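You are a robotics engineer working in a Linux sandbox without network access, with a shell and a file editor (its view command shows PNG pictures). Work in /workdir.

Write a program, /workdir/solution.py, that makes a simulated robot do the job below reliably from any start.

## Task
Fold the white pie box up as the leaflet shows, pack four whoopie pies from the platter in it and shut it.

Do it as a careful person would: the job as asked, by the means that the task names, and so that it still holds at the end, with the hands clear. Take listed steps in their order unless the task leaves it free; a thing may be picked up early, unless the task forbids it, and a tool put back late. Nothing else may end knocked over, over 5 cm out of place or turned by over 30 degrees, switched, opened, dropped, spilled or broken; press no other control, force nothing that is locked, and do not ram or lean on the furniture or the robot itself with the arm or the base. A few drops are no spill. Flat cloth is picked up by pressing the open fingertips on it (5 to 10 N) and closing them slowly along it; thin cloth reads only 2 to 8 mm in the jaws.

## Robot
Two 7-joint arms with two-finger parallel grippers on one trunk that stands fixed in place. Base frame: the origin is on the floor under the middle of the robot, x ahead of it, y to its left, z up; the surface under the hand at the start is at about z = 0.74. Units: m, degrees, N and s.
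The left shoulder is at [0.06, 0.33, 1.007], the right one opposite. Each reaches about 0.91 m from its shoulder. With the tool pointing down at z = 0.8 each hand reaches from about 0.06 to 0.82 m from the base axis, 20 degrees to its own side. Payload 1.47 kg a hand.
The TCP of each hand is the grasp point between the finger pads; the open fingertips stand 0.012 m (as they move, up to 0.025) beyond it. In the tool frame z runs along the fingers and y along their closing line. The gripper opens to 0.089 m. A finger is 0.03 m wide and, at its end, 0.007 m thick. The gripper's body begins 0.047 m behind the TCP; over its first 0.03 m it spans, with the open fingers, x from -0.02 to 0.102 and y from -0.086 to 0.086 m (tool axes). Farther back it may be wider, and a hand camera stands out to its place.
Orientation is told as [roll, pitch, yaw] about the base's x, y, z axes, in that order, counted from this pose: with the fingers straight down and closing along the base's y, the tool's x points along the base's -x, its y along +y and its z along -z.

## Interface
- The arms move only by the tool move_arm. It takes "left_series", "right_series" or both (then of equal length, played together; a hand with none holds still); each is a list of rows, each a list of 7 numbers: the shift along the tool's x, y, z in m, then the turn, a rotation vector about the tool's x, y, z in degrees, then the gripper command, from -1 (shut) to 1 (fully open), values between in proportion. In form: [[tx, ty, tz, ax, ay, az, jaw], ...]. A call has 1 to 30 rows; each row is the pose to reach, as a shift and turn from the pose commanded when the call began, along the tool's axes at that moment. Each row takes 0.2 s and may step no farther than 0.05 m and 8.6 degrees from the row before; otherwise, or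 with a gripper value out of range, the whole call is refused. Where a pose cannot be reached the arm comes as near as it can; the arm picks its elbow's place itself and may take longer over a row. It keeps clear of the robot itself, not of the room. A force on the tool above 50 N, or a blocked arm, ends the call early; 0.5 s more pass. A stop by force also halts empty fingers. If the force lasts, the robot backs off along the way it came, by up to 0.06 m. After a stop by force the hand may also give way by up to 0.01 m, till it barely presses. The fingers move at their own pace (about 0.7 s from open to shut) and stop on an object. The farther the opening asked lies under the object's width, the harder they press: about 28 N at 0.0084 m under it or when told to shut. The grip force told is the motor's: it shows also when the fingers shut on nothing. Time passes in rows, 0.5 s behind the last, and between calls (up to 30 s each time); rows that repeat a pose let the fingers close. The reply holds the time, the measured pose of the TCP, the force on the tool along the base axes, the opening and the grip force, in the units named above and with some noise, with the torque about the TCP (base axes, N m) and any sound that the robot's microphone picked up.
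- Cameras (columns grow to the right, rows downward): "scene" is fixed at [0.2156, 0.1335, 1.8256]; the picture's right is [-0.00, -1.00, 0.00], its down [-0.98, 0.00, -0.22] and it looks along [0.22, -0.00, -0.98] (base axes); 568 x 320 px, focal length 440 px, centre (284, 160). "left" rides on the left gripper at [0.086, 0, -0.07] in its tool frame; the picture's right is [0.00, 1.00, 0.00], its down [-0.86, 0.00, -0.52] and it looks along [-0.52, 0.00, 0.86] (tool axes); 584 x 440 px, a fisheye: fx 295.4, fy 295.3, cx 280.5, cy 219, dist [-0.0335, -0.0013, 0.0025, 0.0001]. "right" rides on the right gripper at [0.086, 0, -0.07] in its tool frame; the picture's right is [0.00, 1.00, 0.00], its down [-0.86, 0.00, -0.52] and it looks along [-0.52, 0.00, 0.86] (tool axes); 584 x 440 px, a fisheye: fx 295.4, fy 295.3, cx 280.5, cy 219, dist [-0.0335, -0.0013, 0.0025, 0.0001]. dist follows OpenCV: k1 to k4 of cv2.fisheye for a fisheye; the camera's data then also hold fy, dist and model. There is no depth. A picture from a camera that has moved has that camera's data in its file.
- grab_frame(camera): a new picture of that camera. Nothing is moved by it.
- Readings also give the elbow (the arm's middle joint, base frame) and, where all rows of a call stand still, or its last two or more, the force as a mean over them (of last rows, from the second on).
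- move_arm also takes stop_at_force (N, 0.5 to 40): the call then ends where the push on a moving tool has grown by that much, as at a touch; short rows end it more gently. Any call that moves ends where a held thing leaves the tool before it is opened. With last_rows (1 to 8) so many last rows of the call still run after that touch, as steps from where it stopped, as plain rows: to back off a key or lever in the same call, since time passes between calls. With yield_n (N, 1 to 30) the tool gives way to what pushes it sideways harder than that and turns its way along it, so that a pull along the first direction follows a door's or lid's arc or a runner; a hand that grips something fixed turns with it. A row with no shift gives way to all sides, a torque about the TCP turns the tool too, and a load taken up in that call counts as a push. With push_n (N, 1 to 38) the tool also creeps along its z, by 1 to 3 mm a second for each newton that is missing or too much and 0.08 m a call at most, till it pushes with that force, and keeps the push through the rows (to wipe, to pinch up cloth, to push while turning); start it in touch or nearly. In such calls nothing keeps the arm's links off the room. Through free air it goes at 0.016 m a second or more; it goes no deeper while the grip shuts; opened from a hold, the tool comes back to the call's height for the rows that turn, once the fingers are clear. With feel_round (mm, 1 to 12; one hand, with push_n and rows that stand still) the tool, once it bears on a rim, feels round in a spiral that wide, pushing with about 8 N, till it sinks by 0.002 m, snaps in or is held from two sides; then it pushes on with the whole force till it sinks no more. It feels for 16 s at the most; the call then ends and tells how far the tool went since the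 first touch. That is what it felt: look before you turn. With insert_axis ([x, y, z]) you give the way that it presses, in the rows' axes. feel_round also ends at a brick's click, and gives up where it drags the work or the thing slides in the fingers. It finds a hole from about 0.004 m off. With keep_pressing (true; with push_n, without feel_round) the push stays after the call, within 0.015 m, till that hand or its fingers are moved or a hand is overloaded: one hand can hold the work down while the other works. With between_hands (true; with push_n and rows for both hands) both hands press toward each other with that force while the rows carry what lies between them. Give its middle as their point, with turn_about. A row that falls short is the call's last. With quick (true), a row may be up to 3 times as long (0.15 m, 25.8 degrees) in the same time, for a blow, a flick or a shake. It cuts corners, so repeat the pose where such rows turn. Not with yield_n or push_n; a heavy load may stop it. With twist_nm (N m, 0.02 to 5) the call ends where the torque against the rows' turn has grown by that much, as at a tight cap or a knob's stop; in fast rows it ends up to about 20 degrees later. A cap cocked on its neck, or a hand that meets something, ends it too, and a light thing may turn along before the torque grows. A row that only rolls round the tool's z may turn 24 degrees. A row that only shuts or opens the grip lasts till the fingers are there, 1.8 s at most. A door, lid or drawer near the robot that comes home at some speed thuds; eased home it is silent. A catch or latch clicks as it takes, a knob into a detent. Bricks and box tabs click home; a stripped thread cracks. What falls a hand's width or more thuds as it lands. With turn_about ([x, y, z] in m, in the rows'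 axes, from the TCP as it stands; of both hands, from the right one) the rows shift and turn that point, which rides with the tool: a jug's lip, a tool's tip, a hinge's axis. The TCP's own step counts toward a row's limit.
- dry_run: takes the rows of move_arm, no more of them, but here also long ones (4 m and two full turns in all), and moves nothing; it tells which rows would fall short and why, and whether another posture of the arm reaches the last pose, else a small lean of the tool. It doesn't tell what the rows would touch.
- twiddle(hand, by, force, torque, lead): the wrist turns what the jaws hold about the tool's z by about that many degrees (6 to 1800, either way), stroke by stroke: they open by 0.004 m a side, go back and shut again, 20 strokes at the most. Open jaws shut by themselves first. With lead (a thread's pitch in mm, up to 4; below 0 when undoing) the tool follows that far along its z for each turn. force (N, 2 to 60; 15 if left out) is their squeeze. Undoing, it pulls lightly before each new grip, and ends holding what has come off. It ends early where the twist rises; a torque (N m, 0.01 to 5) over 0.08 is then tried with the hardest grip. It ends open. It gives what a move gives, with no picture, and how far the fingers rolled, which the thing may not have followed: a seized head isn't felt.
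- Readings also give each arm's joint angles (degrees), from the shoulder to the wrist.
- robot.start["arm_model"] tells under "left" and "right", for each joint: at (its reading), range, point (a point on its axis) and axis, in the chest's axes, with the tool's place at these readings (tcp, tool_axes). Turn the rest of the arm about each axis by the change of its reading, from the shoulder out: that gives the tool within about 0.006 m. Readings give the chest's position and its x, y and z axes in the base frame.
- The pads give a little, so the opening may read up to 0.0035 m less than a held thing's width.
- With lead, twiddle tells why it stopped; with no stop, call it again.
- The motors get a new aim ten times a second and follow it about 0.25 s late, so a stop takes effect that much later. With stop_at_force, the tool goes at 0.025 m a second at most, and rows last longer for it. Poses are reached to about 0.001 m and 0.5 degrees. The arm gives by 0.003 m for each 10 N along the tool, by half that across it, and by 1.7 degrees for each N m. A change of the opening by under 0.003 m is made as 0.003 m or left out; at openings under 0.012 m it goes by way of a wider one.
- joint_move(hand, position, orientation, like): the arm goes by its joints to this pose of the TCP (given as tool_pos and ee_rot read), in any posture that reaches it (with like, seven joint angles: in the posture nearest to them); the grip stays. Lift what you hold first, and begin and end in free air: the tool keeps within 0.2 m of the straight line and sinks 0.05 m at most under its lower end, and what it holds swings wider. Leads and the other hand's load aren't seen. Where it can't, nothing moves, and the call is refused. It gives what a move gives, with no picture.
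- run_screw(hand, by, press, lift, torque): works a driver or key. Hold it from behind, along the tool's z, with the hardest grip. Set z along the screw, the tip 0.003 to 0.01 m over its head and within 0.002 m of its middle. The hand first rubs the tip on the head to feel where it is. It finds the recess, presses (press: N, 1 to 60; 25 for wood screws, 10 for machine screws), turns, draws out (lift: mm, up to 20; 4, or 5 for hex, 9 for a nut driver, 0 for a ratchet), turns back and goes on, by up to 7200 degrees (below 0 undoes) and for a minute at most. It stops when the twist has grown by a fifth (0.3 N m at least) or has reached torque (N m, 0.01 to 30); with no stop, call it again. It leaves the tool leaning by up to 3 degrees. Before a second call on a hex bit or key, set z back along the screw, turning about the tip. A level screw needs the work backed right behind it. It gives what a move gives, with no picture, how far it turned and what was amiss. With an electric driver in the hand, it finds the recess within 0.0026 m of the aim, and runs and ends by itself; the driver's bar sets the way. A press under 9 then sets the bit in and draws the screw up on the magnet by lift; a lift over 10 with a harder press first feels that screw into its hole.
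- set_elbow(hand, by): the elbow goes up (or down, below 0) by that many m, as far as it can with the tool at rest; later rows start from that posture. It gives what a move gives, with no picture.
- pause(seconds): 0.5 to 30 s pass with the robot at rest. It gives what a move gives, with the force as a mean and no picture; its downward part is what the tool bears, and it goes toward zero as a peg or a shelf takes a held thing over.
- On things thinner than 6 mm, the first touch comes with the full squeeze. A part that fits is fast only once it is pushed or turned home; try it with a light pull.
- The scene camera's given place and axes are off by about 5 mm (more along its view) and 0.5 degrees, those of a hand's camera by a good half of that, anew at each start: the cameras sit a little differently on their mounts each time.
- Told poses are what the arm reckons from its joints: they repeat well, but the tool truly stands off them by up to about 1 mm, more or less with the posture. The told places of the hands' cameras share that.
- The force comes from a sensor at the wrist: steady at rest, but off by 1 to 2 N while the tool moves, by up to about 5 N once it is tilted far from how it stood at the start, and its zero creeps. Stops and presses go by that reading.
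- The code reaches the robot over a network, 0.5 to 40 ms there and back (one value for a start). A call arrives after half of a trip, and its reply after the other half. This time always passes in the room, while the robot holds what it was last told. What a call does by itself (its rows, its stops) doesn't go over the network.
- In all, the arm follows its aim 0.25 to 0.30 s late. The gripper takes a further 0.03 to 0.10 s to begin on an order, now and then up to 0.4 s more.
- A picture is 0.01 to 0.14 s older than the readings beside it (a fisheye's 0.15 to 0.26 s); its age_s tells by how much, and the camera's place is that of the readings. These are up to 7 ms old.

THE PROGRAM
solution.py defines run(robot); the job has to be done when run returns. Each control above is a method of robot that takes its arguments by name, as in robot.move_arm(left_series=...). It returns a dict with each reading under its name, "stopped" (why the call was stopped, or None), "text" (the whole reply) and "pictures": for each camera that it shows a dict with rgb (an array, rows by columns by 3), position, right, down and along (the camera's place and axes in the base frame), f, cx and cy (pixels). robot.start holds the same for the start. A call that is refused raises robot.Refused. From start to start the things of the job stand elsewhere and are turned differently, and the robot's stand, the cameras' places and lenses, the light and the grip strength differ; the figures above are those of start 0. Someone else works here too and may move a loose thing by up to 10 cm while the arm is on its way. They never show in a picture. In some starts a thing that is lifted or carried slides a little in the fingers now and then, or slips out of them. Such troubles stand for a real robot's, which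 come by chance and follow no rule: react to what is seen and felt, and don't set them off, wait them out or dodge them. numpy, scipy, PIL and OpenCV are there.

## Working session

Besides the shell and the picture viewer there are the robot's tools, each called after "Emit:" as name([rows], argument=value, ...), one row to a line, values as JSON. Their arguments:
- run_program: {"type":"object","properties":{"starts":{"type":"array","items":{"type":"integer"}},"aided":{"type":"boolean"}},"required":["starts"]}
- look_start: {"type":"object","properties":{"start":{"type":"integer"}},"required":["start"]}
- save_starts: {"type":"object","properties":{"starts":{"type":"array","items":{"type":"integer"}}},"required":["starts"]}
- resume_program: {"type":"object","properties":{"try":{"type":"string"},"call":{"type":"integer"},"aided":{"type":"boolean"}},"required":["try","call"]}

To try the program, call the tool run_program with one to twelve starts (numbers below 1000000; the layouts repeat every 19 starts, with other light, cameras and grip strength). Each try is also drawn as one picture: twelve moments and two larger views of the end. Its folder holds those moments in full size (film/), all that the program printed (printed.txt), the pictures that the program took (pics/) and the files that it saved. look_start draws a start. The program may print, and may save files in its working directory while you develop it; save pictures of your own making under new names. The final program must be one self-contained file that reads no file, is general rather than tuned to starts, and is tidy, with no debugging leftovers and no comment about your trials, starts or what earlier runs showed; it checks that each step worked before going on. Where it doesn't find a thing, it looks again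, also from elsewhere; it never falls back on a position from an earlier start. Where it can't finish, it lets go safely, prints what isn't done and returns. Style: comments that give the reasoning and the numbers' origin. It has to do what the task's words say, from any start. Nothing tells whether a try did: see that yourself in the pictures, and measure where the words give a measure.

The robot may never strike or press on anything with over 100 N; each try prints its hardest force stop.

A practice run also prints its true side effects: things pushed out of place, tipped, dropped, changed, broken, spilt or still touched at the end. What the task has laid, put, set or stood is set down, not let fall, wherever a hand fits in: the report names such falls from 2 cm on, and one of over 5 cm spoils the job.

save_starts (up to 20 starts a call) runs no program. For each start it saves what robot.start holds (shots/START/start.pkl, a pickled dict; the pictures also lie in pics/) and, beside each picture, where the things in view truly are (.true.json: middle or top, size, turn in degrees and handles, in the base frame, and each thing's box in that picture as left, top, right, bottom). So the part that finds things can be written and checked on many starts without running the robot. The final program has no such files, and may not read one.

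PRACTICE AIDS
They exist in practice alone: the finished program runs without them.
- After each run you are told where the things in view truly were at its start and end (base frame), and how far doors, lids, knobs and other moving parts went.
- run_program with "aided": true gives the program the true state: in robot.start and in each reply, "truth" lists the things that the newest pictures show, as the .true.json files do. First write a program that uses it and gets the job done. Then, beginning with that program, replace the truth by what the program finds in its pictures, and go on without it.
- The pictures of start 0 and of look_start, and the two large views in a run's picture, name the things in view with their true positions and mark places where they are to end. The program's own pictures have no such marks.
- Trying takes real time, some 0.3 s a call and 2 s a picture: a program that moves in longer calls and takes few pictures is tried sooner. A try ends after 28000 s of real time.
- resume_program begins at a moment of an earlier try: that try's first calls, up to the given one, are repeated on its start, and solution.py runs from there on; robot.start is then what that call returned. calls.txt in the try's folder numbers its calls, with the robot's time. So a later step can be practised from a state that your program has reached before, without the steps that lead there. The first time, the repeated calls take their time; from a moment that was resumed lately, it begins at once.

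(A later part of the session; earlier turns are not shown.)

View /tmp/m1.png

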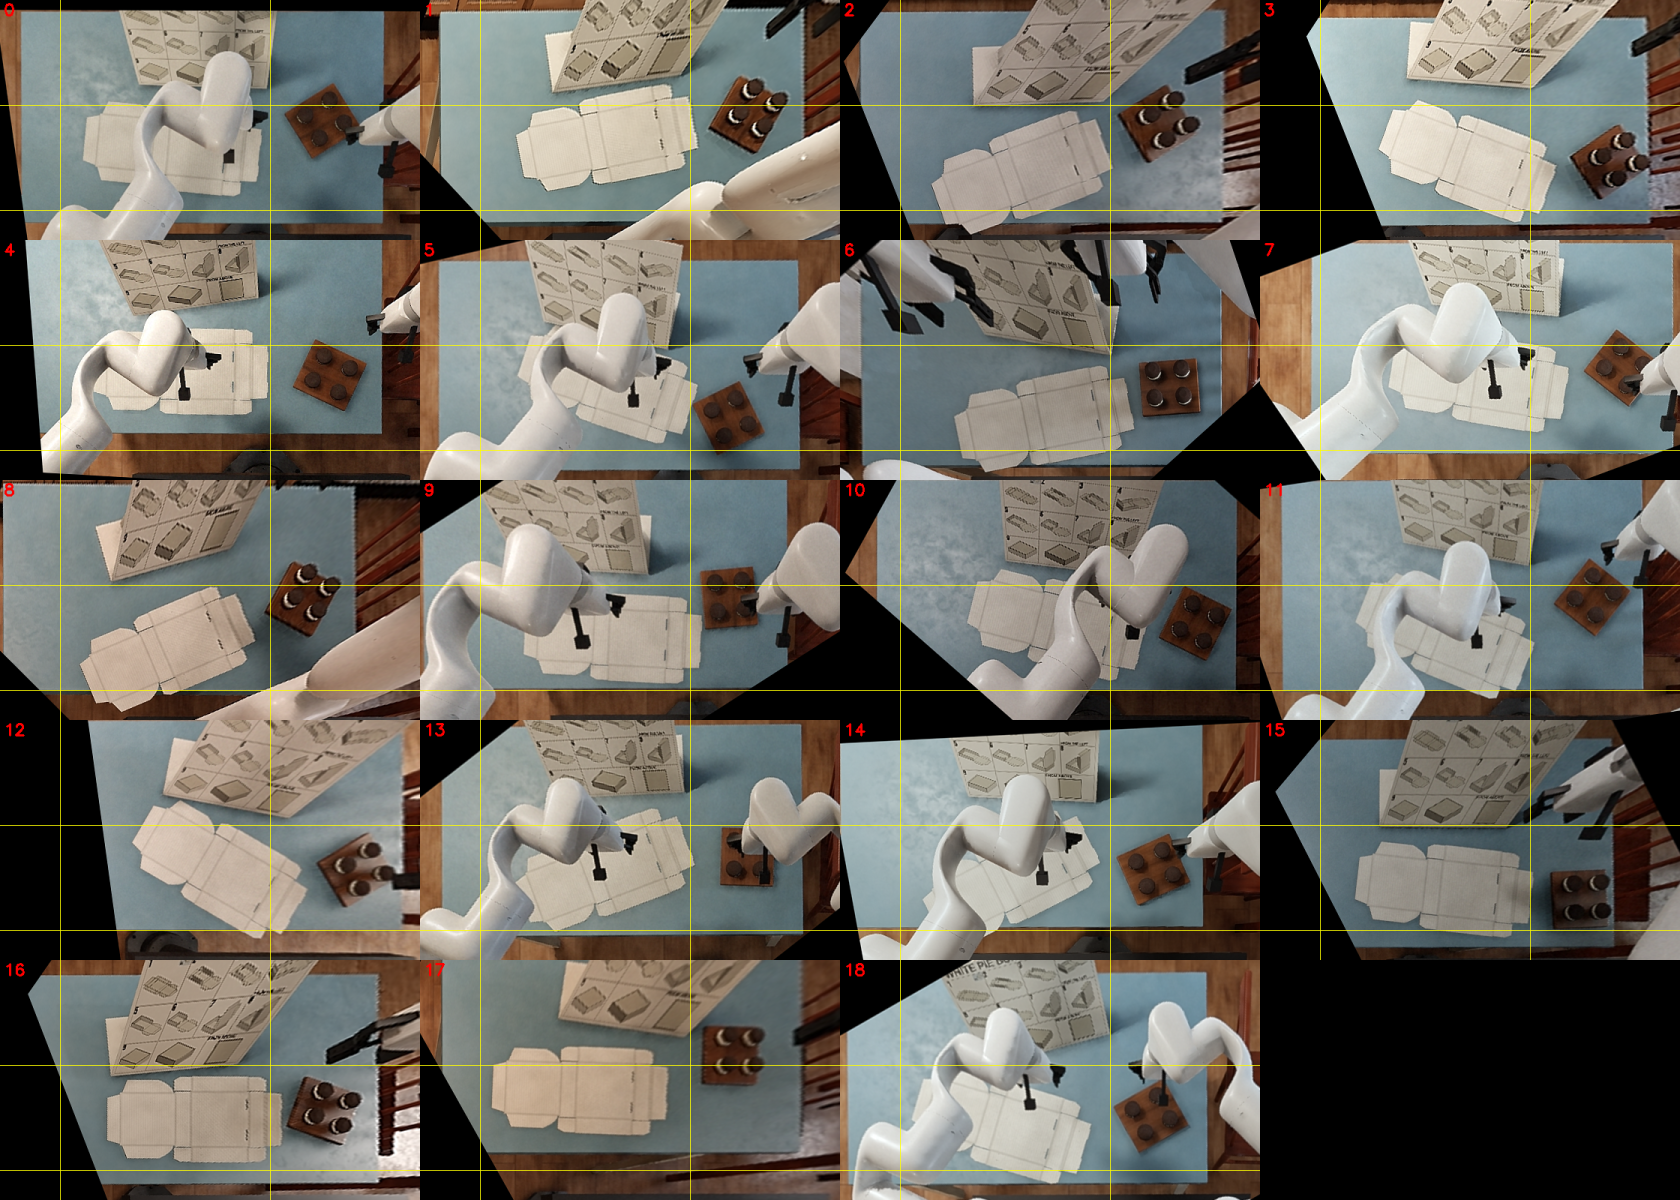

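```bash
cd /workdir && ls && cat dev/lib0.py && cat tools.py && cat last.sh mont.py && ls dev runs
```

```text
dev
last.sh
mont.py
pics
runs
shots
solution.py
start0
tools.py
import numpy as np, pickle
from scipy.spatial.transform import Rotation as Rot
R0=np.diag([-1.,1,-1])
A=lambda *a: np.array(a,float)
def rx(d): return Rot.from_euler('x',d,degrees=True).as_matrix()
def ry(d): return Rot.from_euler('y',d,degrees=True).as_matrix()
def rz(d): return Rot.from_euler('z',d,degrees=True).as_matrix()
def rpy(e): return Rot.from_euler('xyz',e,degrees=True).as_matrix()@R0
def torpy(R): return Rot.from_matrix(R@R0).as_euler('xyz',degrees=True)
def tip(w): return 0.012+np.sqrt(0.055**2-(w/2-0.009)**2)-0.04204
WMAX=0.0889
class Bot:
    def __init__(s,robot):
        s.r=robot; s.last=robot.start; s.cmd={}; s.w={}; s.T={}; s.held=set()
        for h in ('left','right'):
            s.sync(h); s.w[h]=robot.start[h+'_opening'] if robot.start[h+'_opening']>0.004 else 0.
        s.take(robot.start)
    def take(s,r):
        if 'left_tool_pos' in r: s.last=r
        t=r.get('truth')
        if t:
            for x in (t['things'] if isinstance(t,dict) else t): s.T[x['name'].replace('white pie box ','')]=x
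        return r
    def meas(s,h): return np.array(s.last[h+'_tool_pos']),rpy(s.last[h+'_ee_rot'])
    def force(s,h): return np.array(s.last.get(h+'_mean force',s.last[h+'_wrist_force']))
    def sync(s,h): s.cmd[h]=s.meas(h)
    def play(s,paths,**kw):
        paths=dict(paths)
        for h in s.held:
            if h not in paths: paths[h]=[(*s.cmd[h],s.w[h])]
        n=max(len(p) for p in paths.values())
        paths={h:list(p)+[p[-1]]*(n-len(p)) for h,p in paths.items()}
        for i in range(0,n,30):
            a={}
            for h,p in paths.items():
                p0,Q=s.cmd[h]
                a[h+'_series']=[[*map(float,Q.T@(q-p0)),*map(float,Rot.from_matrix(Q.T@R).as_rotvec(degrees=True)),float(np.clip(2*w/WMAX-1,-1,1))] for q,R,w in p[i:i+30]]
            r=s.take(s.r.move_arm(**a,**kw))
            for h,p in paths.items():
                q,R,w=p[i:i+30][-1]; s.cmd[h]=(q,R); s.w[h]=w
            if r['stopped'] or 'push_n' in kw:
                for h in set(paths)-s.held: s.cmd[h]=(s.meas(h)[0],s.cmd[h][1] if np.linalg.norm(Rot.from_matrix(s.cmd[h][1].T@s.meas(h)[1]).as_rotvec(degrees=True))<1 else s.meas(h)[1])
            extra=[l for l in r['text'].split('\n') if not l.startswith(('left_','right_','time_s','chest','left joints','right joints'))]
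            if extra: print('   >>',[e[:150].replace('the force on the tool changed by as much as was asked','force').split('; the commanded')[0] for e in extra])
            if r['stopped']: break
        return r
    def line(s,h,way,step=0.03,turn=6,start=None):
        p0,Q=start or s.cmd[h]; out=[]; w0=s.w[h]
        for wp in way:
            p,R=wp[0],wp[1]; w=wp[2] if len(wp)>2 else w0
            rv=Rot.from_matrix(Q.T@R).as_rotvec()
            n=max(1,int(np.ceil(max(np.linalg.norm(p-p0)/step,np.degrees(np.linalg.norm(rv))/turn)-1e-6)))
            for k in range(1,n+1): out.append((p0+(p-p0)*k/n,Q@Rot.from_rotvec(rv*k/n).as_matrix(),w))
            p0,Q,w0=p,R,w
        return out
    def go(s,h,way,step=0.03,turn=6,hold=0,**kw):
        L=s.line(h,way,step,turn); return s.play({h:L+[L[-1]]*hold},**kw)
    def jaw(s,h,w): return s.play({h:[(*s.cmd[h],w)]})
    def rel(s,h,d,**kw): return s.go(h,[(s.cmd[h][0]+np.array(d,float),s.cmd[h][1])],**kw)
    def jm(s,h,p,R,like=None):
        k={} if like is None else dict(like=[float(x) for x in like])
        r=s.take(s.r.joint_move(hand=h,position=[float(x) for x in p],orientation=[float(x) for x in torpy(R)],**k)); s.cmd[h]=(np.array(p,float),R); return r
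    def pic(s,c): return s.take(s.r.grab_frame(camera=c))['pictures'][c]
    def pause(s,t=0.5): return s.take(s.r.pause(seconds=t))
    def rep(s,h,m=''):
        p,R=s.meas(h); print(m,h[0],'t%.1f'%s.last['time_s'],np.round(p*1000,1),'err',np.round((p-s.cmd[h][0])*1000,1),'F',np.round(s.force(h),2),'w',s.last[h+'_opening'],s.last[h+'_grip_force'])
    def ang(s,m=''):
        print(m,{k:v['now'] for k,v in s.T.items() if 'now' in v and abs(v['now'])>0.5},s.T['white pie box']['centre'],s.T['white pie box']['yaw'],s.T['white pie box']['tilt'])
_log=open('log.txt','w')
def print(*a):
    _log.write(' '.join(str(x) for x in a)+'\n'); _log.flush()
import json,numpy as np,cv2
from PIL import Image
def load(p):
    c=json.load(open(p.replace('.png','.json')))
    c={k:(np.array(v) if isinstance(v,list) else v) for k,v in c.items()}
    c['rgb']=np.array(Image.open(p).convert('RGB'))
    return c
def project(c,P):
    d=np.asarray(P,float)-c['position']
    x,y,z=d@c['right'],d@c['down'],d@c['along']
    if c.get('model')=='fisheye':
        r=np.hypot(x,y)+1e-12; th=np.arctan2(r,z); k=c['dist']
        td=th*(1+k[0]*th**2+k[1]*th**4+k[2]*th**6+k[3]*th**8)
        return np.stack([c['cx']+c['f']*td*x/r,c['cy']+c['fy']*td*y/r],-1)
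    return np.stack([c['cx']+c['f']*x/z,c['cy']+c['f']*y/z],-1)
def ortho(c,o,ex,ey,w,h,s):
    u,v=np.meshgrid(np.arange(w)*s,np.arange(h)*s)
    P=np.asarray(o)+u[...,None]*np.asarray(ex)+v[...,None]*np.asarray(ey)
    q=project(c,P).astype(np.float32)
    return cv2.remap(c['rgb'],q[...,0],q[...,1],cv2.INTER_CUBIC)
#!/bin/bash
d=$(ls -d runs/* | tail -1); echo $d; cut -c1-${1:-260} $d/log.txt $d/printed.txt; date
import sys,glob
from PIL import Image,ImageDraw
def mont(fs,out,cols=3,rot=True,scale=1.0):
    ims=[Image.open(f).convert('RGB') for f in fs]
    ims=[im.rotate(180) if (rot and 'scene' not in f and 'film' not in f) else im for im,f in zip(ims,fs)]
    ims=[im.resize((int(im.width*scale),int(im.height*scale)),Image.LANCZOS) for im in ims]
    W=max(i.width for i in ims);H=max(i.height for i in ims)
    M=Image.new('RGB',(W*cols,H*((len(ims)+cols-1)//cols)))
    for i,(im,f) in enumerate(zip(ims,fs)):
        ImageDraw.Draw(im).text((3,3),f.split('/')[-1],fill=(255,255,0))
        M.paste(im,((i%cols)*W,(i//cols)*H))
    M.save(out)
if __name__=='__main__':
    mont(sys.argv[3:],sys.argv[1],int(sys.argv[2]))
dev:
e1.py
e2.py
lib0.py

runs:
002_start0
003_start0
004_start0
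005_start0
006_start0
007_start0
008_start0
009_start0
010_start0
011_start0
012_start0
```

```bash
cd /workdir && cat dev/e2.py; ls runs/002_start0/pics runs/003_start0/pics; cat shots/0/pics/000_scene.true.json | head -c 5000
```

```text
def run(robot):
    b=Bot(robot)
    B=rz(-5.6); C=A(0.444,0.2445,0.74)
    W=lambda u,v,z: C+B@A(u,v,z)
    t=tip(0)
    def at(u,v,z,R): return W(u,v,z)-t*R[:,2]
    RR=B@R0
    P=lambda u,v,z: at(u-0.015,v,z,RR)
    b.rel('left',(0,0,0.02))
    RL=B@rx(-35)@R0
    b.sync('left')
    b.go('left',[(at(0.0,0.075,0.02,RL),RL)],hold=2); b.rep('left')
    b.rel('left',(0,0,-0.03),step=0.005,stop_at_force=2); b.rep('left')
    b.rel('left',(-0.002,0,-0.012),step=0.002,hold=3); b.rep('left')
    b.held={'left'}
    def ft(m=''):
        F=-B.T@b.force('right'); a=b.T['left side']['now']; r=np.radians(a)
        q=B.T@(b.meas('right')[0]-A(*b.T['left side']['pivot']))+A(0.015,0,-t)
        print(m,'t %.1f ang %.1f  M %.3f'%(b.last['time_s'],a,q[2]*F[0]-q[0]*F[2]),np.round(F,1),np.round(q*1000,1), b.T['left front ear']['now'])
    b.go('right',[(P(-0.16,0.02,0.03),RR),(P(-0.16,0.02,0.008),RR),(P(-0.14,0.02,0.008),RR)],hold=2)
    L=0.0475
    way=[(P(-0.0915-L*np.cos(r),0.02,L*np.sin(r)-0.008),RR) for r in np.radians(np.arange(24,61,4))]
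    b.go('right',way,step=0.003,hold=3); b.rep('right'); b.ang()
    for n in (0,5,10,20,40,80,160):
        b.go('right',[(P(-0.125,0.02,0.033),RR),(P(-0.07,0.02,0.033),RR)],step=0.02,hold=3); ft('in')
        for k in range(0,n,20):
            b.play({'right':[(*b.cmd['right'],0)]*min(n,20)}); ft('  hold')
        b.go('right',[(P(-0.135,0.02,0.033),RR)],step=0.02,hold=3); ft('released')
    b.pause(10); ft('later')
    b.pause(30); ft('later')
runs/002_start0/pics:
000_left.json
000_left.png
000_right.json
000_right.png
000_scene.json
000_scene.png
002_left.json
002_left.png
004_left.json
004_left.png
007_left.json
007_left.png
009_left.json
009_left.png
011_left.json
011_left.png
014_left.json
014_left.png
016_left.json
016_left.png
018_left.json
018_left.png
021_left.json
021_left.png

runs/003_start0/pics:
000_left.json
000_left.png
000_right.json
000_right.png
000_scene.json
000_scene.png
003_left.json
003_left.png
007_left.json
007_left.png
010_left.json
010_left.png
014_left.json
014_left.png
017_left.json
017_left.png
021_left.json
021_left.png
024_left.json
024_left.png
027_left.json
027_left.png
031_left.json
031_left.png
034_left.json
034_left.png
038_left.json
038_left.png
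041_left.json
041_left.png
045_left.json
045_left.png
048_left.json
048_left.png
051_left.json
051_left.png
055_left.json
055_left.png
058_left.json
058_left.png
062_left.json
062_left.png
065_left.json
065_left.png
069_left.json
069_left.png
072_left.json
072_left.png
076_left.json
076_left.png
079_left.json
079_left.png
083_left.json
083_left.png
{"time_s": 0.0, "things": [{"name": "white pie box", "centre": [0.443, 0.244, 0.741], "size": [0.183, 0.193, 0.003], "yaw": -5.0, "tilt": 0, "foot_top_z": [0.74, 0.743], "box": [198, 138, 278, 205]}, {"name": "whoopie pie", "centre": [0.549, -0.105, 0.766], "size": [0.054, 0.054, 0.028], "yaw": 172.0, "tilt": 0, "foot_top_z": [0.752, 0.78], "box": [369, 110, 391, 131]}, {"name": "white pie box inside", "top": [0.443, 0.246, 0.743], "size": [0.156, 0.156], "yaw": -5.0}, {"name": "whoopie pie", "centre": [0.598, -0.183, 0.766], "size": [0.054, 0.054, 0.028], "yaw": 102.0, "tilt": 0, "foot_top_z": [0.752, 0.78], "box": [400, 91, 422, 113]}, {"name": "whoopie pie", "centre": [0.476, -0.151, 0.766], "size": [0.054, 0.054, 0.028], "yaw": -118.0, "tilt": 0, "foot_top_z": [0.752, 0.78], "box": [390, 138, 412, 160]}, {"name": "whoopie pie", "centre": [0.525, -0.229, 0.766], "size": [0.054, 0.054, 0.028], "yaw": 32.0, "tilt": 0, "foot_top_z": [0.752, 0.78], "box": [419, 119, 442, 140]}, {"name": "white pie box front wall", "centre": [0.431, 0.122, 0.741], "moves": "turns", "axis": [-1.0, 0.09, 0.0], "pivot": [0.434, 0.148, 0.741], "now": -0.0, "shut_open": [90.0, 0.0], "box": [276, 139, 302, 207]}, {"name": "white pie box wall top", "centre": [0.428, 0.093, 0.741], "moves": "turns", "axis": [-1.0, 0.09, 0.0], "pivot": [0.429, 0.097, 0.741], "now": -0.0, "shut_open": [90.0, 0.0], "box": [297, 139, 305, 205]}, {"name": "platter", "centre":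 [0.537, -0.167, 0.746], "size": [0.175, 0.19, 0.012], "yaw": 32.0, "tilt": 0, "foot_top_z": [0.74, 0.752], "box": [354, 81, 452, 175]}, {"name": "white pie box inner wall", "centre": [0.426, 0.065, 0.741], "handles": [[0.424, 0.048, 0.741]], "moves": "turns", "axis": [-1.0, 0.09, 0.0], "pivot": [0.428, 0.09, 0.741], "now": 0.0, "shut_open": [90.0, 0.0], "box": [299, 136, 325, 206]}, {"name": "white pie box right front ear", "centre": [0.548, 0.111, 0.741], "handles": [[0.541, 0.089, 0.741]], "moves": "turns", "axis": [-1.0, 0.09, 0.0], "pivot": [0.551, 0.14, 0.741], "now": -0.0, "shut_open": [90.0, 0.0]}, {"name": "white pie box left front ear", "centre": [0.315, 0.133, 0.741], "handles": [[0.323, 0.109, 0.741]], "moves": "turns", "axis": [-1.0, 0.09, 0.0], "pivot": [0.317, 0.162, 0.741], "now": -0.0, "shut_open": [90.0, 0.0], "box": [273, 205, 299, 226]}, {"name": "white pie box right side", "centre": [0.559, 0.233, 0.741], "moves": "turns", "axis": [-0.09, -1.0, 0.0], "pivot": [0.534, 0.235, 0.741], "now": 0.0, "shut_open": [90.0, 0.0]}, {"name": "white pie box left side", "centre": [0.326, 0.255, 0.741], "moves": "turns", "axis": [0.09, 1.0, 0.0], "pivot": [0.352, 0.253, 0.741], "now": 0.0, "shut_open": [90.0, 0.0], "box": [199, 197, 275, 225]}, {"name": "white pie box back wall", "centre": [0.454, 0.366, 0.741], "moves": "turns", "axis": [1.0, -0.09, 0.0], "pivot": [0.452, 0.34, 0.741], "now": -0.0, "shut_open": [90.0, 0.0], "box": [181, 134, 206, 197]}, {"name": "leaflet", "centre": [0.745, 0.223, 0.873], "size": [0.42, 0.193, 0.265], "yaw": -92.0, "tilt": 0, "foot_top_z": [0.74, 1.005], "box": [149, 0, 340, 88]}]}
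```

```bash
cd /workdir && python mont.py /tmp/m.png 3 runs/003_start0/pics/0{03,07,10,14,17,21,24,27,31}_left.png && python mont.py /tmp/m2.png 3 runs/002_start0/pics/0{02,04,07,09,11,14,16,18,21}_left.png
```

```text
(no output)
```

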